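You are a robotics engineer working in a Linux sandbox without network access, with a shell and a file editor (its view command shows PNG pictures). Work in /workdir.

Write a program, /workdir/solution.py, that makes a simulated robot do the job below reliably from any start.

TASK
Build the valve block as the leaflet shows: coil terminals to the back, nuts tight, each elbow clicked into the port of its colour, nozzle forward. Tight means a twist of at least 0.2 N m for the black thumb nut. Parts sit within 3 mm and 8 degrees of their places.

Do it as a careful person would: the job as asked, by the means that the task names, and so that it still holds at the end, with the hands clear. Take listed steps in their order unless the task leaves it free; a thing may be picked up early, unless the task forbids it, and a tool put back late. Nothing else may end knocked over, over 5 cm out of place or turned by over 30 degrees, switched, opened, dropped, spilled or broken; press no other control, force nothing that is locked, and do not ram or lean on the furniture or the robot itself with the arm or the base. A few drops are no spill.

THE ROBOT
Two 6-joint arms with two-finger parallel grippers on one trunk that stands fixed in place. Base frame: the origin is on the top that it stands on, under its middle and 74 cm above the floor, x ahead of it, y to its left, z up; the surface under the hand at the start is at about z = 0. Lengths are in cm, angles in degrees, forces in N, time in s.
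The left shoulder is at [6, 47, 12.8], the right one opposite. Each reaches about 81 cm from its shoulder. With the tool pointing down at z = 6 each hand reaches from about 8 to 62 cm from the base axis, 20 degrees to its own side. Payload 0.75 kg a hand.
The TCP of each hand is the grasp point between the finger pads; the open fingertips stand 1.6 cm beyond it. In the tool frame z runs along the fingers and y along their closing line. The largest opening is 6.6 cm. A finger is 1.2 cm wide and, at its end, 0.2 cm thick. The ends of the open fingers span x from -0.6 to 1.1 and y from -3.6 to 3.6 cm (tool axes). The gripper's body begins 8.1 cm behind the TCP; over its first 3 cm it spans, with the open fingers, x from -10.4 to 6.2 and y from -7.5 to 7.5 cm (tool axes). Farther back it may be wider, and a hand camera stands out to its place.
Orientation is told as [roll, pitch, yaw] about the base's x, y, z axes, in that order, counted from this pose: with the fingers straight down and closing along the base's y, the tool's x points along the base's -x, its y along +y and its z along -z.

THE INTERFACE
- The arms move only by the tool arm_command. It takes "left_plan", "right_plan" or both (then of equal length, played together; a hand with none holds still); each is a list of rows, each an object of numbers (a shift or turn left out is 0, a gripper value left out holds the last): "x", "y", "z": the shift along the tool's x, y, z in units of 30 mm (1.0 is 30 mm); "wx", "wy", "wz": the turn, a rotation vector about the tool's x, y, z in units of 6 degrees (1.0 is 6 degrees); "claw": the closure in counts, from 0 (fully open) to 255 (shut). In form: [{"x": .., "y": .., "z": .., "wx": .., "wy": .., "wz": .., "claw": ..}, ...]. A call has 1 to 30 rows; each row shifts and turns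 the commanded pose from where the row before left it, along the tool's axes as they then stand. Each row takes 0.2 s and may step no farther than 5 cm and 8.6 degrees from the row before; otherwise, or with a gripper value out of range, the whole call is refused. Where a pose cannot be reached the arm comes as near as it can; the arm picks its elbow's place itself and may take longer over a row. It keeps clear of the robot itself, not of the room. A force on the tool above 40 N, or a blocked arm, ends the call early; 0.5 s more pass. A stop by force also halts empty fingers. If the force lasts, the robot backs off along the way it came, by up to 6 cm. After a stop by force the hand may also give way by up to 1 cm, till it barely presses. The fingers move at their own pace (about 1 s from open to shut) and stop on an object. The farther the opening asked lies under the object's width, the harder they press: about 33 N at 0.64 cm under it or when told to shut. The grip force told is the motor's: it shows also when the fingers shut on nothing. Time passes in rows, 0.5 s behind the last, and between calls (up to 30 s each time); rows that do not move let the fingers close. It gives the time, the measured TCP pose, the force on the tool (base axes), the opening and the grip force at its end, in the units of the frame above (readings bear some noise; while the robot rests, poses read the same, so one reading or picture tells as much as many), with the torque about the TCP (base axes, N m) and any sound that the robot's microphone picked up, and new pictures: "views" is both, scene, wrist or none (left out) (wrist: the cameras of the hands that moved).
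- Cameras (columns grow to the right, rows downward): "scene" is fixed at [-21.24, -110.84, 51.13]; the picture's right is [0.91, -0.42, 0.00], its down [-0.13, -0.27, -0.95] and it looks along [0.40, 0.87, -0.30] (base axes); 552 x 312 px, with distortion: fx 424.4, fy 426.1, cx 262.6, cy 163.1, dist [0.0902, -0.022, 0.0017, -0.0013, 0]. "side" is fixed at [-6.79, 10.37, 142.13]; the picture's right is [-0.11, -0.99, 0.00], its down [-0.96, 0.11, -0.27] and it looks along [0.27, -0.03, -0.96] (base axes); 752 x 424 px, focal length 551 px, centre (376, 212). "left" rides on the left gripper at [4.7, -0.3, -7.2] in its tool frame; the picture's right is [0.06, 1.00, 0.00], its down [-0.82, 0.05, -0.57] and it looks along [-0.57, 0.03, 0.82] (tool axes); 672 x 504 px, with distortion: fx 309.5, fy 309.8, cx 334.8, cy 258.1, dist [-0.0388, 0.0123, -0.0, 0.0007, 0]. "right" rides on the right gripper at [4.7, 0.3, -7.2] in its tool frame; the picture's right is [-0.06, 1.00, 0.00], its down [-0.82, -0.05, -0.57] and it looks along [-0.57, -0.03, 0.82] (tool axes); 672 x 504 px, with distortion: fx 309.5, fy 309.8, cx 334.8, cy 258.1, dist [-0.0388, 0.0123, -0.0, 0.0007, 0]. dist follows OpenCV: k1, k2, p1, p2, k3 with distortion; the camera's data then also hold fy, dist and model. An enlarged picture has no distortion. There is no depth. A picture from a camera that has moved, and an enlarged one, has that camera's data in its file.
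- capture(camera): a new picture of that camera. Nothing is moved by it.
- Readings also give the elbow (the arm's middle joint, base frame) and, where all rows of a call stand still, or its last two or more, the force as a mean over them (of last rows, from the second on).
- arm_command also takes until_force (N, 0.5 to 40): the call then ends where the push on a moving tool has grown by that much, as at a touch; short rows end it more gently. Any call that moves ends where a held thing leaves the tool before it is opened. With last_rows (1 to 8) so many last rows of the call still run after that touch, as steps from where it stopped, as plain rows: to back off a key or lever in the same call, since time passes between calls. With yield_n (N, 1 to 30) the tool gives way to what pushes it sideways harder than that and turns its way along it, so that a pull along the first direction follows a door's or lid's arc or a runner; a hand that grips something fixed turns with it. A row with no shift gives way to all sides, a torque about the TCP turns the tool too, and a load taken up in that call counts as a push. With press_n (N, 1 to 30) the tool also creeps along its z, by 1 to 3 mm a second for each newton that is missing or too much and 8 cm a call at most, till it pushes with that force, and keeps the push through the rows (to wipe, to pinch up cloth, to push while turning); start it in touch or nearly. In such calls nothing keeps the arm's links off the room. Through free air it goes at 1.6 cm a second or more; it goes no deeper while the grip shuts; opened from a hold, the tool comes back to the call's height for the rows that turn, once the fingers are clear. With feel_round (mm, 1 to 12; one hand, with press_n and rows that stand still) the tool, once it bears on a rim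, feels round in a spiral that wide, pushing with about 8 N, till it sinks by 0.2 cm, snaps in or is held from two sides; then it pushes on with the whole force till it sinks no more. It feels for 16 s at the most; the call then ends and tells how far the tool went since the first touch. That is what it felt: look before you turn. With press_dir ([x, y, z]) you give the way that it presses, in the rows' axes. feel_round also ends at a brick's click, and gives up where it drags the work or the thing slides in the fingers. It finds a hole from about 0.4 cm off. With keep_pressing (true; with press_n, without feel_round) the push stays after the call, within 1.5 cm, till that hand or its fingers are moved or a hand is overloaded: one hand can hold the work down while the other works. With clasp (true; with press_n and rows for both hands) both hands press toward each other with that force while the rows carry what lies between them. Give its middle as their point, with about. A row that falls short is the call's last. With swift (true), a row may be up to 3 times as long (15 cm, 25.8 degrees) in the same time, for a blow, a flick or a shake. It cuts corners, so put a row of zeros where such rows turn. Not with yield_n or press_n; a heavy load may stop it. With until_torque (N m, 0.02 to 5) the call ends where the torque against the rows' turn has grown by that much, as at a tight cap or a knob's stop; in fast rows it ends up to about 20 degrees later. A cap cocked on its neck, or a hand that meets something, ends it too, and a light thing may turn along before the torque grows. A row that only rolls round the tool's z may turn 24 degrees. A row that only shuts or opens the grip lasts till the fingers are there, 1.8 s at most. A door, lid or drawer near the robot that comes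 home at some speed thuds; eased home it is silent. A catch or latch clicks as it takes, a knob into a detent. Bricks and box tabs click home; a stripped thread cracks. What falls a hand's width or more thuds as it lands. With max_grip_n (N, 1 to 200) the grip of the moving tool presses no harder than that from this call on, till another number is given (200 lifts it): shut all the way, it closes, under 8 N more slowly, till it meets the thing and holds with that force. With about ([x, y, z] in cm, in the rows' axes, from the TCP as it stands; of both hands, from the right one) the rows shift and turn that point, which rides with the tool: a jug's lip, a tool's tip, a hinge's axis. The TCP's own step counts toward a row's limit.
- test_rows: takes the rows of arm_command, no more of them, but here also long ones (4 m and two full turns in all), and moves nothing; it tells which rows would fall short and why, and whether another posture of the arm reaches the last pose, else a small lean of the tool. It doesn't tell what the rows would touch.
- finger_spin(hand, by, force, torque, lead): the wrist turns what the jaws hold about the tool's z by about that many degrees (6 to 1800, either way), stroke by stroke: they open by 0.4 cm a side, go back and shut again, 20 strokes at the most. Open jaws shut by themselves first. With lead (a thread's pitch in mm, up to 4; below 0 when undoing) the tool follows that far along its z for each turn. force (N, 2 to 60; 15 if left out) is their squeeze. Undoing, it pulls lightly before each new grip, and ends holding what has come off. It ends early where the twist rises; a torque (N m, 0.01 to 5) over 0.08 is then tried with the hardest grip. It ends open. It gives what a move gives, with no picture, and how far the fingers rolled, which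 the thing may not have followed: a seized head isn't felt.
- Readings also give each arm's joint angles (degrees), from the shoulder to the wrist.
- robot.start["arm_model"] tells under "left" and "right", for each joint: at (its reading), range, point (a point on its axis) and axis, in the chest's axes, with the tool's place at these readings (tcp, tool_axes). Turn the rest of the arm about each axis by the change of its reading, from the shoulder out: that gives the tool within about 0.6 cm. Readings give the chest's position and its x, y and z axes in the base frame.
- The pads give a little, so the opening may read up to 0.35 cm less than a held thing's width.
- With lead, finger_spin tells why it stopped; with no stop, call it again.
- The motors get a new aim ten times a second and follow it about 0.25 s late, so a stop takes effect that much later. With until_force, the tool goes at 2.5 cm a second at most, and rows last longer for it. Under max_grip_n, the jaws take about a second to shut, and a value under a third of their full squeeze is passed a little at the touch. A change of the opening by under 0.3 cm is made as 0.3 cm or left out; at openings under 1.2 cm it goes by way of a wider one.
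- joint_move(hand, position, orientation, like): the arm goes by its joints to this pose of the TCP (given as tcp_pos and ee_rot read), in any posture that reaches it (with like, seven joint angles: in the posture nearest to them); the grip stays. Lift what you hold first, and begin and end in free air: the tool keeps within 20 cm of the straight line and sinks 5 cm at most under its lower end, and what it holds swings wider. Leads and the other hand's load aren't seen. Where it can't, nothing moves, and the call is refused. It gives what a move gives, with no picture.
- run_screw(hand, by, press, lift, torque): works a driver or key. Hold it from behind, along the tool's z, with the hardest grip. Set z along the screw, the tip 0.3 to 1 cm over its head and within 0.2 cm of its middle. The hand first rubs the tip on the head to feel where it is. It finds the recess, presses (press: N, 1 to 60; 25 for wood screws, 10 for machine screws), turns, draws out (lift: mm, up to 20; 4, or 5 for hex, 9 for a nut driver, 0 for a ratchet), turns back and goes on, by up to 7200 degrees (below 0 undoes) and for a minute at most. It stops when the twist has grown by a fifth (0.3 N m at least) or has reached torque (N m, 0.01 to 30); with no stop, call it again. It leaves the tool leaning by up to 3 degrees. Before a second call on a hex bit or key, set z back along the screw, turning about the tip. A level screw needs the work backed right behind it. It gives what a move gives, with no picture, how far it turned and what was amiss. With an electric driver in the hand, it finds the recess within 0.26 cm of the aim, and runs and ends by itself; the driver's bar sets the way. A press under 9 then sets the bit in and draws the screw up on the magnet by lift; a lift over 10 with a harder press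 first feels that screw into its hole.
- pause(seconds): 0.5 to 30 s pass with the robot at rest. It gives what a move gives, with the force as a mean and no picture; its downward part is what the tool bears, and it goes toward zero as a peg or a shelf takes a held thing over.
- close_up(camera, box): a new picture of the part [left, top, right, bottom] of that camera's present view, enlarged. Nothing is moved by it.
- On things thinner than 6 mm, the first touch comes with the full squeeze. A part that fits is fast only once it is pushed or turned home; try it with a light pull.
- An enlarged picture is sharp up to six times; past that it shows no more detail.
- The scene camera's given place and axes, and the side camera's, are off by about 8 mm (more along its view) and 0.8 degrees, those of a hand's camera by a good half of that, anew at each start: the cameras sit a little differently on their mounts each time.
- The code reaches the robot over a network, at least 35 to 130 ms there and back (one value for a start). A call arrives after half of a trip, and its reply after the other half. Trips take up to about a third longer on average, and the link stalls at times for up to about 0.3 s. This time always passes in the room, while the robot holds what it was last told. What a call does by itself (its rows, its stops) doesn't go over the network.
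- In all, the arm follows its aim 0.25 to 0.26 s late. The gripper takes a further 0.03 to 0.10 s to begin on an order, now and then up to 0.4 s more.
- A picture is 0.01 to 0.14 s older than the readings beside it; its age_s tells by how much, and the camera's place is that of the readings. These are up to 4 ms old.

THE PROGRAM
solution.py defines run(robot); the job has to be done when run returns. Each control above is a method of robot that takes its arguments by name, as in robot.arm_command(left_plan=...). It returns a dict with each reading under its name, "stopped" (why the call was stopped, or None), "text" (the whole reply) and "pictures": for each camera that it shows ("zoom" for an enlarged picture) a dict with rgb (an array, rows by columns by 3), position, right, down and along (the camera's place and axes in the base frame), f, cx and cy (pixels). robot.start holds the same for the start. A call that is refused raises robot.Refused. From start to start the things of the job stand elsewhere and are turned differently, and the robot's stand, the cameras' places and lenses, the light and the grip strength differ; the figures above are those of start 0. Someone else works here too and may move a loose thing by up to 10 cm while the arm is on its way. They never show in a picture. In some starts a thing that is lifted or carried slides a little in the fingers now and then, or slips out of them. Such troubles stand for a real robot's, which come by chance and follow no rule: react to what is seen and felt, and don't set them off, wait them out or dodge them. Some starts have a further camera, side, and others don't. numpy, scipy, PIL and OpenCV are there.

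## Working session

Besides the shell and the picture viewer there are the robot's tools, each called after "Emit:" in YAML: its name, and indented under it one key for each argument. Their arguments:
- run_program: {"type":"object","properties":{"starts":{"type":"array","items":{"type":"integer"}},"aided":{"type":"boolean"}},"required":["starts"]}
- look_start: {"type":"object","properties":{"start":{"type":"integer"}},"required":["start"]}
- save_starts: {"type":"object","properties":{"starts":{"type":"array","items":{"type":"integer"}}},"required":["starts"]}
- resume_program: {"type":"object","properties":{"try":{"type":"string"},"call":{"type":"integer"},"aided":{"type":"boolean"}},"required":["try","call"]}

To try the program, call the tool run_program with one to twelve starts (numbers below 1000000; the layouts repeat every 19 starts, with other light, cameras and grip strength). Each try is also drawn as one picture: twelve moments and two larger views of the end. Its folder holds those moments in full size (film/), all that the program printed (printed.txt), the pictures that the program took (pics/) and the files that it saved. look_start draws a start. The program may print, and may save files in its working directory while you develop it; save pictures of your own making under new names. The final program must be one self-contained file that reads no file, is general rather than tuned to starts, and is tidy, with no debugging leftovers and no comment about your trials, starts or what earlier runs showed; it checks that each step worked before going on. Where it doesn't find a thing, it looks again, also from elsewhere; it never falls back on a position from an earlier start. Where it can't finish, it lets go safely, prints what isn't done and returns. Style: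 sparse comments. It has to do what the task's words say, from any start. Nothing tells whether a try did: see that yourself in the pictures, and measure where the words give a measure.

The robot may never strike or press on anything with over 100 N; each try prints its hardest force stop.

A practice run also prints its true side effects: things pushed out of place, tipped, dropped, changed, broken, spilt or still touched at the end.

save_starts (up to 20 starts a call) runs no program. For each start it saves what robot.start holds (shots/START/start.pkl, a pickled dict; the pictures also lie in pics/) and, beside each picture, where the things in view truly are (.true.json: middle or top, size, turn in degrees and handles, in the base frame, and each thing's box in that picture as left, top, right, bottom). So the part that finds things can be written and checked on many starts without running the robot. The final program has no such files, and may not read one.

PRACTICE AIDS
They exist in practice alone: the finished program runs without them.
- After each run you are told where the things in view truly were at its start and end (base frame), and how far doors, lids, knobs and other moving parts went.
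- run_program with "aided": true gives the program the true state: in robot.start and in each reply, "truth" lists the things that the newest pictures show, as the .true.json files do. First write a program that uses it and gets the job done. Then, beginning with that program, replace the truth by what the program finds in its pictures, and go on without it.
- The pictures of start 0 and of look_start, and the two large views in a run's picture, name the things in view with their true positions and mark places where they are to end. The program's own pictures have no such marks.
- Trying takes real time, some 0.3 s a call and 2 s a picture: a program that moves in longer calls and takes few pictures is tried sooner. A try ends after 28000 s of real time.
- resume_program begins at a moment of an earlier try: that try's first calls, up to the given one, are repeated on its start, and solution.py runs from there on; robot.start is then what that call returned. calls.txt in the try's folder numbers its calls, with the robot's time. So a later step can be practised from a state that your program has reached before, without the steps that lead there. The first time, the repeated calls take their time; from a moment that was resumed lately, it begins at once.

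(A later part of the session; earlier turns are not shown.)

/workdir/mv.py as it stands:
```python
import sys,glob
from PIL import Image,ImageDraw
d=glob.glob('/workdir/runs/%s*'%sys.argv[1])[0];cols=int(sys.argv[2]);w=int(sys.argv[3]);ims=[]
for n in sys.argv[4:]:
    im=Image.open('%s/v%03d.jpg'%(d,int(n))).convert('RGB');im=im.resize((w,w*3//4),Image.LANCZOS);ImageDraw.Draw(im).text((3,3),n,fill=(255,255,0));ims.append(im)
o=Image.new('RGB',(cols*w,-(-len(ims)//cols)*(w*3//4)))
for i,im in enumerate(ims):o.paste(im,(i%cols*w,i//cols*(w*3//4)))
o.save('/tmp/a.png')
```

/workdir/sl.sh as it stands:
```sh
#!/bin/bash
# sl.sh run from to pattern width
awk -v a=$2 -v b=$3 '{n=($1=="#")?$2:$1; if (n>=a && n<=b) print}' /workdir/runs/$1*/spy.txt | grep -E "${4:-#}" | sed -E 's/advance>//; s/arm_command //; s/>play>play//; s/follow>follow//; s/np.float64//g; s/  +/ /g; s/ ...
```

Emit:
run_program:
  starts: [73,74,75,76,77,78,79,80,81,82,83,94]

```text
start 73: the program ran to its end; ended at 1343 s after 791 calls; force stops 0; side effects: none; picture: runs/066_start73/film.png
truly, at the start (base frame, cm): valve plunger middle [37.0, 40.2, 1.4], turned -171.0 degrees; valve coil middle [46.0, 17.4, 1.4], turned -151.0 degrees; valve plunger middle [44.6, 1.7, 1.4], turned 127.0 degrees; valve coil middle [47.4, 33.7, 1.4], turned -107.0 degrees; valve plunger middle [39.9, 36.0, 1.4], turned -128.0 degrees; valve coil middle [26.6, 31.0, 1.4], turned 82.0 degrees; valve plunger middle [28.1, 23.6, 1.4], turned -89.0 degrees; valve coil middle [28.0, 41.3, 1.4], turned 174.0 degrees; clamp bar middle [24.4, 4.2, 0.5], turned -113.0 degrees; red hose elbow middle [54.5, -32.9, 0.8], turned -141.0 degrees; yellow hose elbow middle [35.1, -12.3, 0.8], turned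 112.0 degrees; green hose elbow middle [41.7, -29.1, 2.2], turned -90.0 degrees; blue hose elbow middle [41.7, -20.3, 2.2], turned -90.0 degrees; black thumb nut middle [28.7, -17.3, 0.8], turned 112.0 degrees; black thumb nut middle [21.6, -29.4, 0.8], turned 15.0 degrees; air manifold middle [36.4, 5.0, 4.6], turned -90.0 degrees
truly, at the end (base frame, cm): valve plunger middle [36.9, -1.0, 4.4], turned -168.0 degrees; valve coil middle [37.2, 11.0, 4.4], turned -90.0 degrees; valve plunger middle [36.9, 7.0, 4.4], turned 179.0 degrees; valve coil middle [37.2, -1.0, 4.4], turned -90.0 degrees; valve plunger middle [36.9, 3.0, 4.4], turned -127.0 degrees; valve coil middle [37.2, 7.0, 4.4], turned -87.0 degrees; valve coil middle [37.2, 3.0, 4.4], turned -93.0 degrees; clamp bar middle [36.9, 5.0, 6.2], turned -90.0 degrees; red hose elbow middle [32.8, 11.0, 3.3], turned -90.0 degrees; yellow hose elbow middle [32.8, 7.0, 3.3], turned -90.0 degrees; green hose elbow middle [32.8, 3.0, 3.3], turned -90.0 degrees; blue hose elbow middle [32.8, -1.0, 3.3], turned -90.0 degrees; black thumb nut middle [36.9, 14.6, 7.4], turned 24.0 degrees; black thumb nut middle [36.9, -4.6, 7.5], turned -5.0 degrees; hex bolt middle [56.5, -46.7, 0.9], turned -89.0 degrees; air manifold middle [36.4, 5.0, 4.6], turned -90.0 degrees
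The valve block is built.
791 calls; 0 events:

start 74: the program ran to its end; ended at 1543 s after 1000 calls; force stops 0; side effects: none; picture: runs/066_start74/film.png
truly, at the start (base frame, cm): valve plunger middle [22.1, 24.0, 1.4], turned -155.0 degrees; valve coil middle [17.7, 19.5, 1.4], turned 103.0 degrees; valve plunger middle [25.3, 21.6, 1.4], turned -151.0 degrees; valve coil middle [21.2, 31.4, 1.4], turned -85.0 degrees; valve plunger middle [9.1, 31.1, 1.4], turned 173.0 degrees; valve coil middle [4.7, 19.2, 1.4], turned -149.0 degrees; valve plunger middle [51.3, 38.0, 1.4], turned -59.0 degrees; valve coil middle [20.3, 37.2, 1.4], turned -28.0 degrees; clamp bar middle [0.0, -15.6, 0.5], turned -34.0 degrees; red hose elbow middle [27.0, -14.8, 0.8], turned 168.0 degrees; yellow hose elbow middle [46.7, -19.9, 0.8], turned -81.0 degrees; green hose elbow middle [25.2, -28.5, 0.8], turned -123.0 degrees; blue hose elbow middle [31.7, -20.3, 2.2], turned -90.0 degrees; black thumb nut middle [26.1, -22.3, 0.8], turned -52.0 degrees; black thumb nut middle [21.1, -41.5, 0.8], turned -174.0 degrees; leaflet middle [48.0, 8.5, 13.3], turned -84.0 degrees
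truly, at the end (base frame, cm): valve plunger middle [26.9, 3.0, 4.4], turned -116.0 degrees; valve coil middle [27.1, 11.0, 4.4], turned -90.0 degrees; valve plunger middle [26.9, 11.0, 4.4], turned -123.0 degrees; valve coil middle [27.2, -1.0, 4.4], turned -90.0 degrees; valve plunger middle [27.0, 7.0, 4.4], turned 169.0 degrees; valve coil middle [27.2, 3.0, 4.4], turned -90.0 degrees; valve coil middle [27.2, 7.0, 4.4], turned -91.0 degrees; clamp bar middle [26.9, 5.0, 6.2], turned -90.0 degrees; red hose elbow middle [22.8, 11.0, 3.3], turned -89.0 degrees; yellow hose elbow middle [22.8, 7.0, 3.3], turned -90.0 degrees; green hose elbow middle [22.8, 3.0, 3.3], turned -89.0 degrees; blue hose elbow middle [22.8, -1.0, 3.3], turned -90.0 degrees; black thumb nut middle [26.9, -4.6, 7.5], turned -83.0 degrees; black thumb nut middle [26.9, 14.6, 7.4], turned -159.0 degrees; hex bolt middle [46.5, -46.7, 0.9], turned -89.0 degrees; parts bin middle [50.0, -50.0, 4.3], turned -88.0 degrees
The valve block is built.
1000 calls; 5 events: 165 no view of point [51. 38.  1.]; 197 gone; 281 coil is not where it was; 322 coil slipped out of fingers; 378 left arm did not get to its pose

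start 75: the program ran to its end; ended at 1436 s after 874 calls; force stops 0; side effects: none; picture: runs/066_start75/film.png
truly, at the start (base frame, cm): valve plunger middle [10.5, 20.3, 1.4], turned -61.0 degrees; valve coil middle [19.5, 21.9, 1.4], turned 44.0 degrees; valve plunger middle [28.7, 11.3, 1.4], turned 133.0 degrees; valve coil middle [39.7, 27.6, 1.4], turned -136.0 degrees; valve plunger middle [23.5, 35.2, 1.4], turned 153.0 degrees; valve coil middle [4.5, 12.2, 1.4], turned -140.0 degrees; valve plunger middle [29.5, -6.3, 1.4], turned -28.0 degrees; valve coil middle [12.2, 31.6, 1.4], turned -138.0 degrees; clamp bar middle [8.0, -5.1, 0.5], turned -87.0 degrees; red hose elbow middle [26.2, -17.4, 1.3], turned 163.0 degrees; yellow hose elbow middle [29.4, -11.8, 0.8], turned 5.0 degrees; green hose elbow middle [35.8, -26.0, 0.8], turned 5.0 degrees; blue hose elbow middle [20.9, -24.2, 0.8], turned -69.0 degrees; black thumb nut middle [13.7, -0.8, 0.8], turned 53.0 degrees; black thumb nut middle [12.2, -28.9, 0.8], turned 102.0 degrees; leaflet middle [44.5, 1.2, 13.3], turned -89.0 degrees
truly, at the end (base frame, cm): valve plunger middle [21.9, 2.0, 4.4], turned -90.0 degrees; valve coil middle [22.1, 2.0, 4.4], turned -90.0 degrees; valve plunger middle [21.9, 6.0, 4.4], turned -123.0 degrees; valve coil middle [22.1, 6.0, 4.4], turned -90.0 degrees; valve plunger middle [21.9, -2.0, 4.4], turned 169.0 degrees; valve coil middle [22.1, -6.0, 4.4], turned -91.0 degrees; valve plunger middle [21.9, -6.0, 4.4], turned -146.0 degrees; valve coil middle [22.1, -2.0, 4.4], turned -90.0 degrees; clamp bar middle [21.9, 0.0, 6.2], turned -90.0 degrees; red hose elbow middle [17.8, 6.0, 3.3], turned -90.0 degrees; yellow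 hose elbow middle [17.8, 2.0, 3.3], turned -90.0 degrees; green hose elbow middle [17.8, -2.0, 3.3], turned -90.0 degrees; blue hose elbow middle [17.8, -6.0, 3.3], turned -90.0 degrees; black thumb nut middle [21.9, -9.6, 7.5], turned 84.0 degrees; black thumb nut middle [21.9, 9.6, 7.4], turned -158.0 degrees; hex bolt middle [41.5, -51.7, 0.9], turned -89.0 degrees
The valve block is built.
874 calls; 0 events:

start 76: the program ran to its end; ended at 1470 s after 889 calls; force stops 0; side effects: none; picture: runs/066_start76/film.png
truly, at the start (base frame, cm): valve plunger middle [29.2, 14.9, 1.4], turned 38.0 degrees; valve coil middle [49.2, -6.2, 1.4], turned -152.0 degrees; valve plunger middle [48.5, 14.1, 1.4], turned -91.0 degrees; valve coil middle [55.4, 30.0, 1.4], turned 125.0 degrees; valve plunger middle [29.8, 37.2, 1.4], turned -23.0 degrees; valve coil middle [35.8, 22.6, 1.4], turned -157.0 degrees; valve plunger middle [17.1, 24.6, 1.4], turned 27.0 degrees; valve coil middle [38.7, 38.6, 1.4], turned -12.0 degrees; clamp bar middle [30.1, -8.4, 0.5], turned -101.0 degrees; red hose elbow middle [62.5, -23.8, 0.8], turned 105.0 degrees; yellow hose elbow middle [57.6, -23.6, 0.8], turned 4.0 degrees; green hose elbow middle [49.3, -12.8, 0.8], turned -136.0 degrees; blue hose elbow middle [53.6, -31.9, 0.8], turned -179.0 degrees; black thumb nut middle [49.4, 7.1, 0.8], turned -166.0 degrees; black thumb nut middle [40.1, -23.9, 0.8], turned -166.0 degrees; air manifold middle [41.4, 0.0, 4.6], turned -90.0 degrees
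truly, at the end (base frame, cm): valve coil middle [42.2, -2.0, 4.4], turned -90.0 degrees; valve coil middle [42.2, -6.0, 4.4], turned -90.0 degrees; valve coil middle [42.2, 5.9, 4.4], turned -90.0 degrees; valve coil middle [42.2, 2.0, 4.4], turned -90.0 degrees; clamp bar middle [41.9, -0.1, 6.2], turned -90.0 degrees; red hose elbow middle [37.8, 6.0, 3.3], turned -91.0 degrees; yellow hose elbow middle [37.8, 2.0, 3.3], turned -90.0 degrees; green hose elbow middle [37.8, -2.0, 3.3], turned -90.0 degrees; blue hose elbow middle [37.8, -6.0, 3.3], turned -90.0 degrees; black thumb nut middle [41.9, 9.6, 7.4], turned 143.0 degrees; black thumb nut middle [41.9, -9.6, 7.5], turned 180.0 degrees
The valve block is built.
889 calls; 0 events:

start 77: the program ran to its end; ended at 1421 s after 824 calls; force stops 0; side effects: none; picture: runs/066_start77/film.png
truly, at the start (base frame, cm): valve plunger middle [26.5, 33.8, 1.4], turned -108.0 degrees; valve coil middle [25.3, 18.4, 1.4], turned -55.0 degrees; valve plunger middle [30.5, 39.3, 1.4], turned 126.0 degrees; valve coil middle [31.3, 15.9, 1.4], turned -78.0 degrees; valve plunger middle [15.7, 8.2, 1.4], turned 39.0 degrees; valve coil middle [23.6, 27.7, 1.4], turned 110.0 degrees; valve plunger middle [21.3, 22.9, 1.4], turned 137.0 degrees; valve coil middle [12.1, 33.2, 1.4], turned 133.0 degrees; clamp bar middle [21.4, -1.9, 0.5], turned -97.0 degrees; red hose elbow middle [50.0, -24.5, 0.8], turned -163.0 degrees; yellow hose elbow middle [28.2, -18.5, 0.8], turned 64.0 degrees; green hose elbow middle [29.3, -39.4, 0.8], turned 141.0 degrees; blue hose elbow middle [46.0, -31.2, 0.8], turned 111.0 degrees; black thumb nut middle [31.2, -26.2, 0.8], turned -132.0 degrees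; black thumb nut middle [23.0, -22.1, 0.8], turned -179.0 degrees; leaflet middle [48.7, 6.9, 13.3], turned -94.0 degrees
truly, at the end (base frame, cm): valve plunger middle [31.9, -2.0, 4.4], turned -79.0 degrees; valve coil middle [32.2, -6.0, 4.4], turned -90.0 degrees; valve plunger middle [31.9, -6.0, 4.4], turned 83.0 degrees; valve coil middle [32.2, -2.0, 4.4], turned -91.0 degrees; valve coil middle [32.1, 2.0, 4.4], turned -90.0 degrees; valve coil middle [32.1, 6.0, 4.4], turned -90.0 degrees; clamp bar middle [31.8, 0.1, 6.2], turned -90.0 degrees; red hose elbow middle [27.8, 6.0, 3.3], turned -90.0 degrees; yellow hose elbow middle [27.8, 2.0, 3.3], turned -90.0 degrees; green hose elbow middle [27.8, -2.0, 3.3], turned -90.0 degrees; blue hose elbow middle [27.8, -6.0, 3.3], turned -90.0 degrees; black thumb nut middle [31.9, -9.6, 7.5], turned -132.0 degrees; black thumb nut middle [31.9, 9.6, 7.4], turned -40.0 degrees; air fitting middle [48.2, 52.2, 1.2], turned -94.0 degrees; hex bolt middle [51.5, -51.7, 0.9], turned -89.0 degrees; hex bolt middle [56.0, -51.6, 0.9], turned -89.0 degrees
The valve block is built.
824 calls; 0 events:

start 78: the program ran to its end; ended at 1632 s after 957 calls; force stops 0; side effects: none; picture: runs/066_start78/film.png
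truly, at the start (base frame, cm): valve plunger middle [24.6, 10.4, 1.4], turned 168.0 degrees; valve coil middle [34.9, -11.0, 1.4], turned -54.0 degrees; valve plunger middle [20.2, 16.3, 1.4], turned 32.0 degrees; valve coil middle [9.2, 16.4, 1.4], turned -28.0 degrees; valve plunger middle [49.2, 13.2, 1.4], turned 25.0 degrees; valve coil middle [21.9, 5.6, 1.4], turned -63.0 degrees; valve plunger middle [13.7, 12.9, 1.4], turned -172.0 degrees; valve coil middle [18.2, 32.0, 1.4], turned -63.0 degrees; clamp bar middle [15.5, -14.6, 0.5], turned -103.0 degrees; red hose elbow middle [29.2, -55.3, 0.8], turned -174.0 degrees; yellow hose elbow middle [34.5, -20.7, 0.8], turned 69.0 degrees; green hose elbow middle [20.4, -52.2, 0.8], turned 118.0 degrees; blue hose elbow middle [41.4, -37.6, 0.8], turned 42.0 degrees; black thumb nut middle [2.1, -11.4, 0.8], turned 26.0 degrees; black thumb nut middle [21.8, -32.4, 0.8], turned 87.0 degrees; air fitting middle [43.2, 42.2, 1.2], turned -94.0 degrees
truly, at the end (base frame, cm): valve coil middle [27.2, -16.0, 4.4], turned -89.0 degrees; valve coil middle [27.2, -8.0, 4.4], turned -91.0 degrees; valve coil middle [27.2, -12.0, 4.4], turned -90.0 degrees; valve coil middle [27.1, -4.0, 4.4], turned -90.0 degrees; clamp bar middle [26.9, -10.0, 6.2], turned -90.0 degrees; red hose elbow middle [22.8, -4.0, 3.3], turned -90.0 degrees; yellow hose elbow middle [22.8, -8.0, 3.3], turned -90.0 degrees; green hose elbow middle [22.8, -12.0, 3.3], turned -90.0 degrees; blue hose elbow middle [22.8, -16.0, 3.3], turned -91.0 degrees; black thumb nut middle [26.9, -0.4, 7.4], turned -73.0 degrees; black thumb nut middle [26.9, -19.6, 7.5], turned 69.0 degrees; air fitting middle [43.2, 42.2, 1.2], turned -94.0 degrees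; parts bin middle [50.0, 45.0, 4.3], turned -92.0 degrees; air manifold middle [26.4, -10.0, 4.6], turned -90.0 degrees; air fitting middle [49.2, 48.2, 1.2], turned -95.0 degrees; air fitting middle [54.9, 41.6, 1.2], turned -91.0 degrees
The valve block is built.
957 calls; 5 events: 185 gone; 439 there is nowhere to put nut; 439 there is nowhere to put nut; 460 there is nowhere to put nut; 460 there is nowhere to put nut

start 79: the program ran to its end; ended at 1449 s after 866 calls; force stops 0; side effects: none; picture: runs/066_start79/film.png
truly, at the start (base frame, cm): valve plunger middle [42.4, 28.8, 1.4], turned -81.0 degrees; valve coil middle [49.4, 19.6, 1.4], turned -127.0 degrees; valve plunger middle [53.3, 41.0, 1.4], turned -23.0 degrees; valve coil middle [38.6, 34.8, 1.4], turned -4.0 degrees; valve plunger middle [31.3, 29.0, 1.4], turned 172.0 degrees; valve coil middle [38.1, 27.2, 1.4], turned 130.0 degrees; valve plunger middle [17.5, 18.5, 1.4], turned -102.0 degrees; valve coil middle [27.9, 36.9, 1.4], turned -19.0 degrees; clamp bar middle [27.4, 13.6, 0.5], turned -108.0 degrees; red hose elbow middle [43.6, -34.1, 0.8], turned 86.0 degrees; yellow hose elbow middle [30.8, -19.8, 0.8], turned 28.0 degrees; green hose elbow middle [53.1, -20.9, 0.8], turned -142.0 degrees; blue hose elbow middle [39.2, -11.6, 0.8], turned -59.0 degrees; black thumb nut middle [23.6, -2.1, 0.8], turned -142.0 degrees; black thumb nut middle [38.6, -19.1, 0.8], turned -71.0 degrees; air manifold middle [41.4, 10.0, 4.6], turned -90.0 degrees
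truly, at the end (base frame, cm): valve coil middle [42.1, 12.0, 4.4], turned -90.0 degrees; valve coil middle [42.2, 16.0, 4.4], turned -90.0 degrees; valve coil middle [42.2, 4.0, 4.4], turned -90.0 degrees; valve coil middle [42.2, 8.0, 4.4], turned -90.0 degrees; clamp bar middle [41.9, 10.1, 6.2], turned -90.0 degrees; red hose elbow middle [37.8, 16.0, 3.3], turned -90.0 degrees; yellow hose elbow middle [37.8, 12.0, 3.3], turned -90.0 degrees; green hose elbow middle [37.8, 8.0, 3.3], turned -90.0 degrees; blue hose elbow middle [37.8, 4.0, 3.3], turned -90.0 degrees; black thumb nut middle [41.9, 19.6, 7.4], turned 109.0 degrees; black thumb nut middle [41.9, 0.4, 7.5], turned -91.0 degrees; air manifold middle [41.4, 10.0, 4.6], turned -90.0 degrees
The valve block is built.
866 calls; 3 events: 607 BINDS; 610 BINDS; 613 BINDS

start 80: the program ran to its end; ended at 1482 s after 932 calls; force stops 0; side effects: none; picture: runs/066_start80/film.png
truly, at the start (base frame, cm): valve plunger middle [34.8, 9.8, 1.4], turned 83.0 degrees; valve coil middle [26.6, 23.6, 1.4], turned 97.0 degrees; valve plunger middle [11.6, 32.5, 1.4], turned -173.0 degrees; valve coil middle [19.6, 34.2, 1.4], turned -79.0 degrees; valve plunger middle [27.2, 31.8, 1.4], turned 16.0 degrees; valve coil middle [7.9, 22.6, 1.4], turned -115.0 degrees; valve plunger middle [17.7, 17.5, 1.4], turned -168.0 degrees; valve coil middle [24.6, 41.2, 1.4], turned 16.0 degrees; clamp bar middle [10.3, 4.2, 0.5], turned -99.0 degrees; red hose elbow middle [25.0, -18.5, 0.8], turned -144.0 degrees; yellow hose elbow middle [38.8, -18.5, 0.8], turned 179.0 degrees; green hose elbow middle [44.4, -33.2, 0.8], turned -85.0 degrees; blue hose elbow middle [12.0, -21.6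, 0.8], turned -47.0 degrees; black thumb nut middle [4.9, -15.0, 0.8], turned -147.0 degrees; black thumb nut middle [20.5, -12.3, 0.8], turned -59.0 degrees; air manifold middle [26.4, 5.0, 4.6], turned -90.0 degrees
truly, at the end (base frame, cm): valve plunger middle [26.9, -1.0, 4.4], turned -163.0 degrees; valve coil middle [27.1, 11.0, 4.4], turned -90.0 degrees; valve plunger middle [26.9, 11.0, 4.4], turned -122.0 degrees; valve coil middle [27.1, 3.0, 4.4], turned -89.0 degrees; valve plunger middle [26.9, 3.0, 4.4], turned 34.0 degrees; valve coil middle [27.1, -1.0, 4.4], turned -90.0 degrees; valve plunger middle [26.9, 7.0, 4.4], turned -124.0 degrees; valve coil middle [27.1, 7.0, 4.4], turned -92.0 degrees; clamp bar middle [26.9, 5.0, 6.2], turned -90.0 degrees; red hose elbow middle [22.8, 11.0, 3.3], turned -90.0 degrees; yellow hose elbow middle [22.8, 7.0, 3.3], turned -90.0 degrees; green hose elbow middle [22.8, 3.0, 3.3], turned -90.0 degrees; blue hose elbow middle [22.8, -1.0, 3.3], turned -90.0 degrees; black thumb nut middle [26.9, 14.6, 7.4], turned -24.0 degrees; black thumb nut middle [26.9, -4.6, 7.5], turned -84.0 degrees; hex bolt middle [46.5, -46.7, 0.9], turned -89.0 degrees
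The valve block is built.
932 calls; 3 events: 211 left arm did not get to its pose; 292 coil is not where it was; 324 gone

start 81: the program ran to its end; ended at 1379 s after 867 calls; force stops 0; side effects: none; picture: runs/066_start81/film.png
truly, at the start (base frame, cm): valve plunger middle [39.8, 38.0, 1.4], turned 118.0 degrees; valve coil middle [17.7, 13.8, 1.4], turned 175.0 degrees; valve plunger middle [33.0, 18.8, 1.4], turned 83.0 degrees; valve coil middle [23.0, 20.9, 1.4], turned -107.0 degrees; valve plunger middle [44.3, 31.6, 1.4], turned 67.0 degrees; valve coil middle [13.0, 22.7, 1.4], turned -112.0 degrees; valve plunger middle [26.6, 26.7, 1.4], turned -78.0 degrees; valve coil middle [19.7, 35.5, 1.4], turned -82.0 degrees; clamp bar middle [35.2, 5.3, 0.5], turned -86.0 degrees; red hose elbow middle [38.7, -36.3, 0.8], turned 170.0 degrees; yellow hose elbow middle [42.9, -22.6, 0.8], turned 72.0 degrees; green hose elbow middle [32.5, -12.1, 1.0], turned 90.0 degrees; blue hose elbow middle [28.4, -25.8, 0.8], turned -34.0 degrees; black thumb nut middle [9.6, -1.7, 0.8], turned 81.0 degrees; black thumb nut middle [13.2, -19.8, 0.8], turned 85.0 degrees; leaflet middle [50.2, 4.3, 13.3], turned -88.0 degrees
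truly, at the end (base frame, cm): valve plunger middle [26.9, 7.0, 4.4], turned 123.0 degrees; valve coil middle [27.2, 3.0, 4.4], turned -90.0 degrees; valve plunger middle [26.9, 11.0, 4.4], turned 123.0 degrees; valve coil middle [27.2, 7.0, 4.4], turned -90.0 degrees; valve plunger middle [26.9, -1.0, 4.4], turned -13.0 degrees; valve coil middle [27.2, 11.0, 4.4], turned -89.0 degrees; valve plunger middle [26.9, 3.0, 4.4], turned -34.0 degrees; valve coil middle [27.2, -1.0, 4.4], turned -89.0 degrees; clamp bar middle [26.9, 5.0, 6.2], turned -90.0 degrees; red hose elbow middle [22.8, 11.0, 3.3], turned -90.0 degrees; yellow hose elbow middle [22.8, 7.0, 3.3], turned -90.0 degrees; green hose elbow middle [22.8, 3.0, 3.3], turned -90.0 degrees; blue hose elbow middle [22.8, -1.0, 3.3], turned -90.0 degrees; black thumb nut middle [26.9, 14.6, 7.4], turned -161.0 degrees; black thumb nut middle [26.9, -4.6, 7.5], turned 95.0 degrees; hex bolt middle [46.5, -46.7, 0.9], turned -89.0 degrees
The valve block is built.
867 calls; 4 events: 176 gone; 213 gone; 311 gone; 712 green elbow is not where it was

start 82: the program ran to its end; ended at 1545 s after 900 calls; force stops 0; side effects: none; picture: runs/066_start82/film.png
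truly, at the start (base frame, cm): valve plunger middle [17.5, 12.4, 1.4], turned -20.0 degrees; valve coil middle [14.1, 22.3, 1.4], turned 161.0 degrees; valve plunger middle [25.6, 40.1, 1.4], turned 142.0 degrees; valve coil middle [20.0, 36.4, 1.4], turned -105.0 degrees; valve plunger middle [34.4, -0.7, 1.4], turned -117.0 degrees; valve coil middle [5.7, 23.6, 1.4], turned -149.0 degrees; valve plunger middle [37.2, 18.3, 1.4], turned 13.0 degrees; valve coil middle [10.5, 33.5, 1.4], turned 5.0 degrees; clamp bar middle [10.8, 6.5, 0.5], turned 88.0 degrees; red hose elbow middle [46.7, -15.4, 0.8], turned 74.0 degrees; yellow hose elbow middle [39.0, -13.6, 0.8], turned 139.0 degrees; green hose elbow middle [28.6, -21.7, 0.8], turned -50.0 degrees; blue hose elbow middle [37.0, 7.3, 0.8], turned 55.0 degrees; black thumb nut middle [17.8, -2.3, 0.8], turned 51.0 degrees; black thumb nut middle [38.8, -27.1, 0.8], turned 104.0 degrees; air manifold middle [26.4, 10.0, 4.6], turned -90.0 degrees
truly, at the end (base frame, cm): valve plunger middle [26.9, 16.0, 4.4], turned 33.0 degrees; valve coil middle [27.1, 12.0, 4.4], turned -90.0 degrees; valve plunger middle [26.9, 8.0, 4.4], turned 131.0 degrees; valve coil middle [27.1, 16.0, 4.4], turned -90.0 degrees; valve plunger middle [26.9, 4.0, 4.4], turned -148.0 degrees; valve coil middle [27.2, 4.0, 4.4], turned -90.0 degrees; valve plunger middle [26.9, 12.1, 4.4], turned 169.0 degrees; valve coil middle [27.2, 8.0, 4.4], turned -91.0 degrees; clamp bar middle [26.9, 10.0, 6.2], turned 90.0 degrees; red hose elbow middle [22.8, 16.0, 3.3], turned -90.0 degrees; yellow hose elbow middle [22.8, 12.0, 3.3], turned -90.0 degrees; green hose elbow middle [22.8, 8.0, 3.3], turned -90.0 degrees; blue hose elbow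 middle [22.8, 4.0, 3.3], turned -91.0 degrees; black thumb nut middle [26.9, 19.6, 7.4], turned -114.0 degrees; black thumb nut middle [26.9, 0.4, 7.5], turned 87.0 degrees; hex bolt middle [46.5, -41.7, 0.9], turned -89.0 degrees
The valve block is built.
900 calls; 0 events:

start 83: the program ran to its end; ended at 1329 s after 834 calls; force stops 0; side effects: none; picture: runs/066_start83/film.png
truly, at the start (base frame, cm): valve plunger middle [43.6, 8.8, 1.4], turned -122.0 degrees; valve coil middle [42.9, -1.4, 1.4], turned -153.0 degrees; valve plunger middle [21.8, 25.5, 1.4], turned -55.0 degrees; valve coil middle [28.3, 20.1, 1.4], turned -168.0 degrees; valve plunger middle [22.5, 12.9, 1.4], turned -66.0 degrees; valve coil middle [12.6, 8.8, 1.4], turned -46.0 degrees; valve plunger middle [23.1, 7.6, 1.4], turned -22.0 degrees; valve coil middle [18.9, 34.1, 1.4], turned 19.0 degrees; clamp bar middle [19.0, -3.3, 0.5], turned -93.0 degrees; red hose elbow middle [10.9, -29.0, 0.8], turned -144.0 degrees; yellow hose elbow middle [28.8, -36.7, 0.8], turned 16.0 degrees; green hose elbow middle [43.8, -35.9, 0.8], turned 144.0 degrees; blue hose elbow middle [25.2, -19.0, 0.8], turned -113.0 degrees; black thumb nut middle [32.7, -17.8, 0.8], turned -169.0 degrees; black thumb nut middle [24.1, -5.4, 0.8], turned 104.0 degrees; air manifold middle [31.4, 0.0, 4.6], turned -90.0 degrees
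truly, at the end (base frame, cm): valve plunger middle [31.9, -6.0, 4.4], turned 122.0 degrees; valve coil middle [32.2, 6.0, 4.4], turned -90.0 degrees; valve plunger middle [31.9, -2.0, 4.4], turned 11.0 degrees; valve coil middle [32.2, -2.0, 4.4], turned -89.0 degrees; valve coil middle [32.2, 2.0, 4.4], turned -88.0 degrees; valve coil middle [32.1, -6.0, 4.4], turned -91.0 degrees; clamp bar middle [31.9, 0.1, 6.2], turned -90.0 degrees; red hose elbow middle [27.8, 6.0, 3.3], turned -90.0 degrees; yellow hose elbow middle [27.8, 2.0, 3.3], turned -90.0 degrees; green hose elbow middle [27.8, -2.0, 3.3], turned -90.0 degrees; blue hose elbow middle [27.8, -6.0, 3.3], turned -90.0 degrees; black thumb nut middle [31.9, 9.6, 7.4], turned -68.0 degrees; black thumb nut middle [31.9, -9.6, 7.5], turned 130.0 degrees; air fitting middle [48.2, 52.2, 1.2], turned -94.0 degrees; hex bolt middle [51.5, -51.7, 0.9], turned -89.0 degrees; hex bolt middle [56.0, -51.6, 0.9], turned -89.0 degrees
The valve block is built.
834 calls; 0 events:

start 94: the program ran to its end; ended at 1531 s after 883 calls; force stops 0; side effects: none; picture: runs/066_start94/film.png
truly, at the start (base frame, cm): valve plunger middle [10.5, 20.3, 1.4], turned -61.0 degrees; valve coil middle [19.5, 21.9, 1.4], turned 44.0 degrees; valve plunger middle [28.7, 11.3, 1.4], turned 133.0 degrees; valve coil middle [39.7, 27.6, 1.4], turned -136.0 degrees; valve plunger middle [23.5, 35.2, 1.4], turned 153.0 degrees; valve coil middle [4.5, 12.2, 1.4], turned -140.0 degrees; valve plunger middle [29.5, -6.3, 1.4], turned -28.0 degrees; valve coil middle [12.2, 31.6, 1.4], turned -138.0 degrees; clamp bar middle [8.0, -5.1, 0.5], turned -87.0 degrees; red hose elbow middle [26.2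, -17.4, 1.3], turned 163.0 degrees; yellow hose elbow middle [29.4, -11.8, 0.8], turned 5.0 degrees; green hose elbow middle [35.8, -26.0, 0.8], turned 5.0 degrees; blue hose elbow middle [20.9, -24.2, 0.8], turned -69.0 degrees; black thumb nut middle [13.7, -0.8, 0.8], turned 53.0 degrees; black thumb nut middle [12.2, -28.9, 0.8], turned 102.0 degrees; leaflet middle [44.5, 1.2, 13.3], turned -89.0 degrees
truly, at the end (base frame, cm): valve plunger middle [21.9, 6.0, 4.4], turned -79.0 degrees; valve coil middle [22.1, 2.0, 4.4], turned -90.0 degrees; valve plunger middle [21.9, -2.0, 4.4], turned -121.0 degrees; valve coil middle [22.2, -2.0, 4.4], turned -90.0 degrees; valve plunger middle [21.9, 2.0, 4.4], turned 146.0 degrees; valve coil middle [22.1, -6.0, 4.4], turned -90.0 degrees; valve plunger middle [21.9, -6.0, 4.4], turned -151.0 degrees; valve coil middle [22.2, 6.0, 4.4], turned -90.0 degrees; clamp bar middle [21.9, 0.1, 6.2], turned -90.0 degrees; red hose elbow middle [17.8, 6.0, 3.3], turned -90.0 degrees; yellow hose elbow middle [17.8, 2.0, 3.3], turned -89.0 degrees; green hose elbow middle [17.8, -2.0, 3.3], turned -90.0 degrees; blue hose elbow middle [17.8, -6.0, 3.3], turned -90.0 degrees; black thumb nut middle [21.9, -9.6, 7.5], turned 97.0 degrees; black thumb nut middle [21.9, 9.6, 7.4], turned -167.0 degrees; hex bolt middle [41.5, -51.7, 0.9], turned -89.0 degrees
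The valve block is built.
883 calls; 0 events:
```

```bash
cd /workdir; ./sl.sh 066_start78 420 500 '#' 170 | grep -v "push\|screw" | head -n 60
```

```text
 # 422 INSERTED 0: -0.3 -0.1 0.13 -0.8 F0; 0: -0.2 -0.3 0.03 -3.3 F-1; 0: 0.4 0.1 0.03 -5.0 F-0; 0: 0.2 -0.1 -0.07 -11.4 F3; -0.14
 # 425 released 3.92 [-0.3 -0.5 -2.9]
 # 426 target 0.93 146 [ 0.01 0.04 0.05 -0.1 -0. -0.05 -0. ]
 # 426 left nut 0.55 [0.39 0.08] [ 0.03 0. 0.39 -0.59 0.93 0.08 -0.02] [0.55 0.55]
 # 426 === checkpoint nut
 # 430 inspect nut [ 2.09 -11.4 0.75] 0.87/0.77/0.0 [ 0.01 0.01 -0.01 -0.22 -0.34 2.09 0.01]
 # 433 pick right cost 14.88 tilt 49.6 width 2.6 3.6 True True
 # 434 hover 0.62 [ 0.11 -0.21 0.01 0.56 0.75 -0.38 -0.01]
 # 437 gripped [ 0.01 -0.01 0.08 -0.08 0.09 -0.28] 2.63 2.6 [-0.8 -2.5 2.5]
 # 439 slid? 0.4 0.55 [ 0.06 0.04 -0.2 -0.26 27.3 0.93]
 # 439 in hand 0.55 [ 0.06 0.04 -0.2 -0.06 2.3 0.95 -0.02]
 # 439 TROUBLE there is nowhere to put the nut
 # 439 TROUBLE there is nowhere to put the nut
 # 446 === checkpoint nut
 # 450 inspect nut [ 1.91 -11.69 0.75] 0.89/0.77/0.0 [ 0.02 0.07 -0.01 -0.27 -0.33 1.94 0.01]
 # 453 pick right cost 14.91 tilt 49.58 width 2.6 3.6 True True
 # 454 hover 0.61 [ 0.08 -0.17 0.02 0.64 0.75 -0.43 -0.01]
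 # 458 gripped [ 0.16 -0.07 -0.03 0.25 0.12 0.18] 2.63 2.6 [-0.5 -5.1 4.2]
 # 460 slid? 0.4 0.55 [-0.07 0.02 -0.46 0.26 31.38 0.58]
 # 460 in hand 0.57 [ 0.11 -0. -0.08 -0.15 -1.61 0.65 -0.01]
 # 460 TROUBLE there is nowhere to put the nut
 # 460 TROUBLE there is nowhere to put the nut
 # 467 === checkpoint nut
 # 471 inspect nut [ 1.91 -11.51 0.75] 0.87/0.78/0.0 [-0.02 0.02 -0.01 -0.28 -0.39 0.73 0.01]
 # 474 pick right cost 17.96 tilt 49.53 width 2.6 3.6 True True
 # 475 hover 0.6 [ 0.07 -0.22 0.03 0.55 0.75 -0.27 -0.02]
 # 482 gripped [-0.07 -0.06 -0.04 0.01 0.13 -0.08] 2.63 2.6 [ 1.3 2. -0.5]
 # 484 slid? 0.48 0.53 [ 0.15 0.03 -0. 0.23 19.39 -0.06]
 # 484 in hand 0.48 [ 0.1 0.02 -0.15 0.19 -0.02 -0.33 -0.03]
 # 486 put stop [18. 14. 0.] 0.0 4
 # 487 in hand 0.5 [ 0.06 0. -0.11 -0.04 0.18 0.06 -0.02]
 # 490 released 4.03 [ 2.8 6.9 -1.9]
 # 491 left nut 0.56 [ 0.03 -0.32] [ 0.02 0.05 0.03 0.53 0.73 -0.32 0.01] [0.56]
 # 491 === checkpoint nut
 # 496 pick left cost 0.86 tilt 0.0 width 2.6 4.4 True True
 # 497 hover 0.52 [-0.08 0.33 -0. -0.23 0.22 0.19 -0. ]
```

```bash
cd /workdir; ./sl.sh 066_start74 372 380 '.' 330 | head -n 24; echo; ./sl.sh 066_start80 205 213 '.' 330 | head -n 24; echo; ./sl.sh 066_start74 160 170 '.' 200 | head -n 14
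```

```text
372 504.9 build>fit_all>attempt>pick>settle {'left_plan': 2} [5.04, 20.1, 2.8] [-2.0, -29.1, -150.8] [0.2, 2.6, 0.4] 5.04 
373 505.8 build>fit_all>attempt>pick>settle {'left_plan': 2} [5.09, 19.92, 3.0] [-1.8, -29.1, -151.0] [-0.5, 0.7, -1.0] 5.04 
374 507.0 build>fit_all>attempt>pick>grip {'left_plan': 1} [5.14, 19.95, 3.0] [-1.8, -28.9, -151.2] [-0.1, 2.5, 0.6] 3.24 
 # 374 gripped [-0.02 -0.07 0.01 0.12 -0.13 -0.03] 3.24 3.3 [-0.1 2.5 0.6]
375 509.1 build>fit_all>attempt>lift>move> {'left_plan': 4, 'until_force': 20} [5.19, 19.99, 5.93] [-1.8, -28.6, -151.3] [0.1, -0.1, -4.7] 3.24 
376 None build>fit_all>attempt>sight_load>look>look close_up {'camera': 'left'} 
 # 376 in hand 0.58 [-0.09 0.01 0.01 0.24 -0.07 0.01 0. ]
377 None build>fit_all>attempt>put>travel>route test_rows {'left_plan': 10} every row is in reach
378 512.1 build>fit_all>attempt>put>travel> {'left_plan': 21} [6.25, 18.98, 11.86] [-1.5, -27.6, -148.5] [0.0, -0.3, 0.3] 0.0 stopped in row 6 (left hand): the held thing left the tool
 # 378 TROUBLE the left arm did not get to its pose
379 513.4 build>fit_all>attempt>recover>release>grip {'left_plan': 1} [6.3, 19.02, 11.82] [-1.5, -27.3, -148.6] [0.8, 0.3, 0.3] 4.66 
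380 514.8 build>fit_all>attempt>recover>release>move> {'left_plan': 4} [7.42, 20.09, 14.46] [-2.1, -27.5, -148.1] [-0.2, 0.1, -2.2] 4.66 

205 290.3 build>fit_all>attempt>pick>settle {'left_plan': 2} [19.67, 34.77, 3.2] [1.5, 11.1, 9.3] [-2.0, 0.9, -0.4] 4.59 
206 291.2 build>fit_all>attempt>pick>settle {'left_plan': 2} [19.84, 34.61, 3.32] [1.1, 10.9, 9.2] [-2.4, 2.6, -0.6] 4.59 
207 292.4 build>fit_all>attempt>pick>grip {'left_plan': 1} [19.88, 34.55, 3.35] [1.2, 11.0, 9.5] [-4.5, 1.4, 0.7] 2.75 
 # 207 gripped [0.07 0.01 0.04 0.13 0.2 0.34] 2.75 2.8 [-4.5 1.4 0.7]
208 294.4 build>fit_all>attempt>lift>move> {'left_plan': 4, 'until_force': 20} [19.64, 34.78, 6.23] [1.4, 11.0, 9.7] [0.7, 0.8, -4.3] 2.75 
209 None build>fit_all>attempt>sight_load>look>look close_up {'camera': 'left'} 
 # 209 in hand 0.58 [ 0.01 0.01 -0.03 -0.21 0.17 -0.28 -0. ]
210 None build>fit_all>attempt>put>travel>route test_rows {'left_plan': 10} every row is in reach
211 298.2 build>fit_all>attempt>put>travel> {'left_plan': 20} [26.87, 19.37, 15.57] [1.4, 10.4, 2.6] [0.8, -1.0, 0.2] 0.0 heard: thud | stopped in row 12 (left hand): the held thing left the tool
 # 211 TROUBLE the left arm did not get to its pose
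212 299.6 build>fit_all>attempt>recover>release>grip {'left_plan': 1} [26.9, 19.37, 15.55] [1.4, 10.3, 2.6] [1.5, -1.5, 1.2] 4.18 
213 300.9 build>fit_all>attempt>recover>release>move> {'left_plan': 4} [27.31, 19.6, 18.33] [1.9, 10.8, 2.6] [-0.9, -0.6, -3.1] 4.18 

160 None build>fit_all>attempt>next_part>inspect>view>travel>route test_rows {'left_plan': 9} left hand would fall short: row 1, 2, 3, 4, 5, 6, 7, 8, 9 (row 1: joint 5 at its end (1 is at the shoulder
161 None build>fit_all>attempt>next_part>inspect>view>travel>route test_rows {'left_plan': 9} left hand would fall short: row 1, 2, 3 (row 1: joint 5 at its end (1 is at the shoulder); short by 6.2 cm
162 None build>fit_all>attempt>next_part>inspect>view>travel>route test_rows {'left_plan': 9} left hand would fall short: row 1, 2, 3 (row 1: joint 5 at its end (1 is at the shoulder); short by 7.5 cm
163 None build>fit_all>attempt>next_part>inspect>view>travel>route test_rows {'left_plan': 9} left hand would fall short: row 1, 2, 3, 4, 5, 6, 7, 8 (row 1: joint 5 at its end (1 is at the shoulder); 
164 None build>fit_all>attempt>next_part>inspect>view>travel>route test_rows {'left_plan': 9} left hand would fall short: row 1, 2, 3, 4, 5, 6, 7, 8, 9 (row 1: joint 5 at its end (1 is at the shoulder
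165 None build>fit_all>attempt>next_part>inspect>view>travel>route test_rows {'left_plan': 9} left hand would fall short: row 1, 2, 3 (row 1: joint 5 at its end (1 is at the shoulder); short by 7.5 cm
 # 165 TROUBLE no view of the point [51. 38. 1.]
 # 165 === checkpoint plunger
166 None build>fit_all>attempt>next_part>inspect>view>travel>route test_rows {'left_plan': 9} every row is in reach
167 210.8 build>fit_all>attempt>next_part>inspect>view>travel> {'left_plan': 9} [24.15, 21.96, 10.12] [1.7, 31.3, -60.3] [2.6, -4.6, -0.6] 6.6 
168 None build>fit_all>attempt>next_part>inspect>view>look>look capture {'camera': 'left'} 
169 None build>fit_all>attempt>next_part>inspect>look>look close_up {'camera': 'left'} 
 # 169 inspect plunger [22.2 24. 1.38] 0.95/0.65/0.0 [ 0.01 -0.03 -0.01 -0.15 -0.21 -12.14 0.04]
170 None build>fit_all>attempt>pick>travel>route test_rows {'left_plan': 10} every row is in reach
```

```bash
cd /workdir; for r in 051 055 062 064 066; do grep -c "would fall short" runs/${r}_*/spy.txt 2>/dev/null | grep -v ":0" | tr '\n' ' '; done; echo; grep -h "would fall short" runs/0{55,62,64,66}_*/spy.txt | sed -E 's/^[0-9]+ None //; s/\{.*short: row [0-9, ]+//; s/short by.*//' | sort | uniq -c | sort -rn | head -20; ./sl.sh 066_start74 138 146 '.' 230; python3 mv.py 066_start78 3 420 439 460 484
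```

```text
runs/055_start55/spy.txt:6 runs/055_start58/spy.txt:1 runs/062_start68/spy.txt:1 0 runs/066_start74/spy.txt:20 runs/066_start78/spy.txt:5 
     25 build>fit_all>attempt>advance>next_part>inspect>view>travel>route test_rows (row 1: joint 5 at its end (1 is at the shoulder); 
      5 build>fit_all>attempt>advance>pick>travel>route test_rows (row 10: the arm would meet the robot's body; 
      1 build>fit_all>attempt>advance>pick>travel>route test_rows (row 8: the arm would meet the robot's body; 
      1 build>fit_all>attempt>advance>next_part>inspect>view>travel>route test_rows (row 8: joint 5 at its end (1 is at the shoulder); 
      1 build>fit_all>attempt>advance>next_part>inspect>view>travel>route test_rows (row 5: joint 5 at its end (1 is at the shoulder); 
138 197.5 build>fit_all>attempt>put>thread>insert>nudge {'left_plan': 3} [28.03, 6.75, 8.6] [0.3, 22.5, -45.9] [0.5, -0.1, 0.7] 0.84 
139 198.7 build>fit_all>attempt>put>thread>insert>nudge {'left_plan': 3} [28.03, 6.83, 8.16] [0.3, 22.5, -45.8] [1.4, -3.9, 2.1] 0.84 
140 199.9 build>fit_all>attempt>put>thread>insert>nudge {'left_plan': 3} [28.03, 6.82, 7.92] [0.2, 22.3, -45.8] [0.6, -1.0, 1.6] 0.84 
141 201.1 build>fit_all>attempt>put>thread>insert>nudge {'left_plan': 3} [28.01, 6.86, 7.44] [0.0, 22.2, -46.2] [-0.8, -1.0, 2.5] 0.84 
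 # 141 INSERTED 0: 0.6 0.6 -0.12 -0.4 F-1; 0: 0.2 -1.3 -0.02 -0.9 F0; 0: 0.2 -0.5 0.11 -5.3 F2; 0: 0.0 -0.2 0.16 -7.7 F1; 0: -0.2 0.0 -0.14 -12.5 F2; 0.05
142 202.2 build>fit_all>attempt>put>leave>push {'left_plan': 3} [28.02, 6.83, 7.35] [0.0, 22.3, -46.2] [-1.5, 1.0, 1.2] 0.84 
143 203.2 build>fit_all>attempt>put>leave>release>grip {'left_plan': 1} [28.06, 6.78, 7.31] [0.0, 22.1, -46.2] [0.8, -1.3, 0.4] 2.35 
144 204.8 build>fit_all>attempt>put>leave>release>move> {'left_plan': 5} [28.96, 6.25, 10.19] [0.1, 22.6, -45.8] [-4.6, 6.8, -0.9] 2.35 
 # 144 released 2.35 [-4.6 6.8 -0.9]
145 None build>fit_all>attempt>put>leave>confirm>sight_left>look>look close_up {'camera': 'left'} 
 # 145 target 0.9 314 [ 0.05 -0.01 0. 0.06 -0.03 -0.03 -0. ]
 # 145 plugged True
 # 145 === checkpoint plunger
146 None build>fit_all>attempt>next_part>inspect>view>travel>route test_rows {'left_plan': 9} left hand would fall short: row 1, 2, 3, 4, 5, 6, 7, 8 (row 1: joint 5 at its end (1 is at the shoulder); short by 6.5 cm and 0.0 degree
```

View /tmp/a.png

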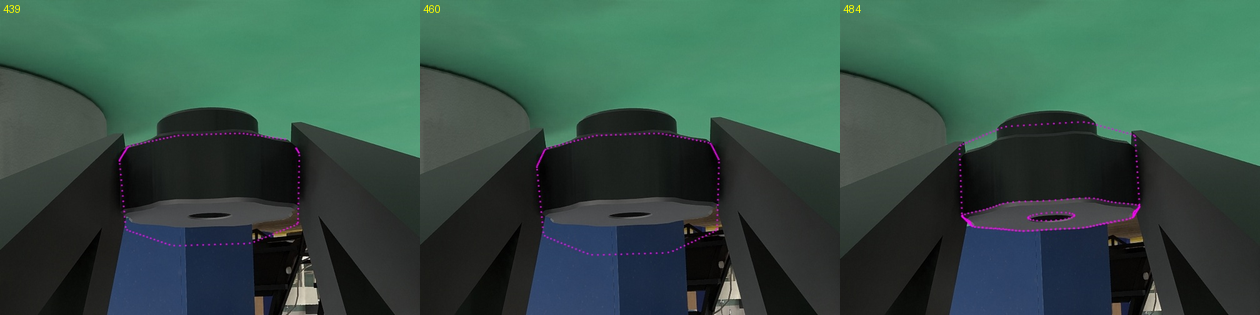

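```bash
cd /workdir/dev; sed -n '/def nut_kind/,/folds=8/p' b2_things.py; sed -n '/def sight_load/,/last_seen = at/p' h_job.py; grep -h "slid?" ../runs/0{55,62,64,66}_*/spy.txt | wc -l; for f in ../runs/0{55,62,64,66}_*/spy.txt; do awk -v f=$(basename $(dirname $f)) '/checkpoint/{k=$5" "$6} /slid\?/{ if ($5>$4+0.1) print f, k, $0}' $f; done | sed 's/  */ /g'
```

```text
def nut_kind():
    rim = loop((0, 0, 1.5), 1.385 - 0.13 * np.abs(np.sin(np.arange(96) * np.pi / 12)) ** 1.4, 96)
    knob, hub = Solid(np.vstack([rim, rim - (0, 0, 1.03)]), 'dark'), loop((0, 0, 0), 0.7)
    look = Look([(np.vstack([knob.points, hub]), ''), (rim, 'dark grey')], turns=(0, 15, 30))
    return Kind('nut', 2, Shape([knob], [(rim, 'grey'), (loop((0, 0, 1.5), 0.355), 'dark')], 0.08), [look],
                [((0, 0, 1.1), rz(22.5), PAD * (0, 0, 1), 2.6, 0)], folds=8)
    def sight_load(self, arm):
        """Finds how the part lies between the fingers."""
        arm.check_grip()
        kind, hold = arm.load.kind, arm.load.hold
        view = arm.look(at(arm.pose @ hold, kind.middle), np.clip(5 / kind.radius, 1, 4))
        if kind in ELBOWS.values():
            view.ignore(at(self.bench.block, loop(self.bench.port(kind), 1.3)))
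        pads, spread = view.hand @ frame(PAD), [0.3, 0.03, 0.2, 0.5 if arm.load.square else 4, 3, 0.5]
        fit = Fit([view], kind.shape, view.hand @ hold, spread, 0.3, pads)
        if fit.score < 0.5:
            slides = [pads @ frame((x, 0, z), ry(tilt)) @ frame(-PAD) @ hold
                      for x, z in ((0, 0), (0.5, 0.3), (-0.5, -0.3)) for tilt in (0, 5, -5, 12, -12, 25, -25)]
            best = max((Fit([view], kind.shape, T, spread, 0.3, pads) for T in slides), key=lambda fit: fit.score)
            note('slid?', fit.score, best.score, offset(pads, best.pose @ inv(hold) @ frame(PAD)))
            fit = best if best.score > fit.score + 0.1 else fit
        for _ in range(3):
            if np.abs(fit.moved[:6] / spread).max() > 2:
                fit = Fit([view], kind.shape, fit.pose, spread, 0.3, pads)
        note('in hand', fit.score, fit.moved); show(view, (kind.shape, fit.pose))
        if fit.score > 0.25:
            arm.load.hand = inv(fit.pose) @ view.hand
        arm.last_seen = at(arm.pose, PAD)
93
055_start50 bar # 467 slid? 0.18 0.41 [ 0.04 -0.05 -0.19 0.27 11.86 1.29]
055_start51 plunger # 157 slid? 0.32 0.72 [-0.47 0.03 -0.08 0.06 4.54 -0.1 ]
055_start57 coil # 239 slid? 0.42 0.6 [ 0.27 0. 0.07 -0.25 -1.11 -0.04]
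055_start58 coil # 243 slid? 0.48 0.61 [ 0.32 0.01 0.02 -0.23 -1.41 0.12]
062_start70 nut # 400 slid? 0.37 0.51 [ 0.19 0. -0.27 0.11 -10.71 0.51]
066_start73 nut # 400 slid? 0.32 0.43 [-0.32 0. -0.14 0.26 0.86 -0.03]
066_start76 coil # 243 slid? 0.39 0.54 [ 0.12 -0.01 0.21 0.05 -4.26 0.12]
066_start76 nut # 388 slid? 0.28 0.47 [ 0.22 -0.02 0.23 -0.19 -14.35 -0.68]
066_start77 yellow elbow # 626 slid? 0.28 0.97 [ 0.26 -0. 0.26 -0.02 2.13 0.08]
066_start78 nut # 439 slid? 0.4 0.55 [ 0.06 0.04 -0.2 -0.26 27.3 0.93]
066_start78 nut # 460 slid? 0.4 0.55 [-0.07 0.02 -0.46 0.26 31.38 0.58]
066_start81 green elbow # 732 slid? 0.5 0.62 [ 0.02 -0.01 0.08 0.62 22.85 0.52]
```

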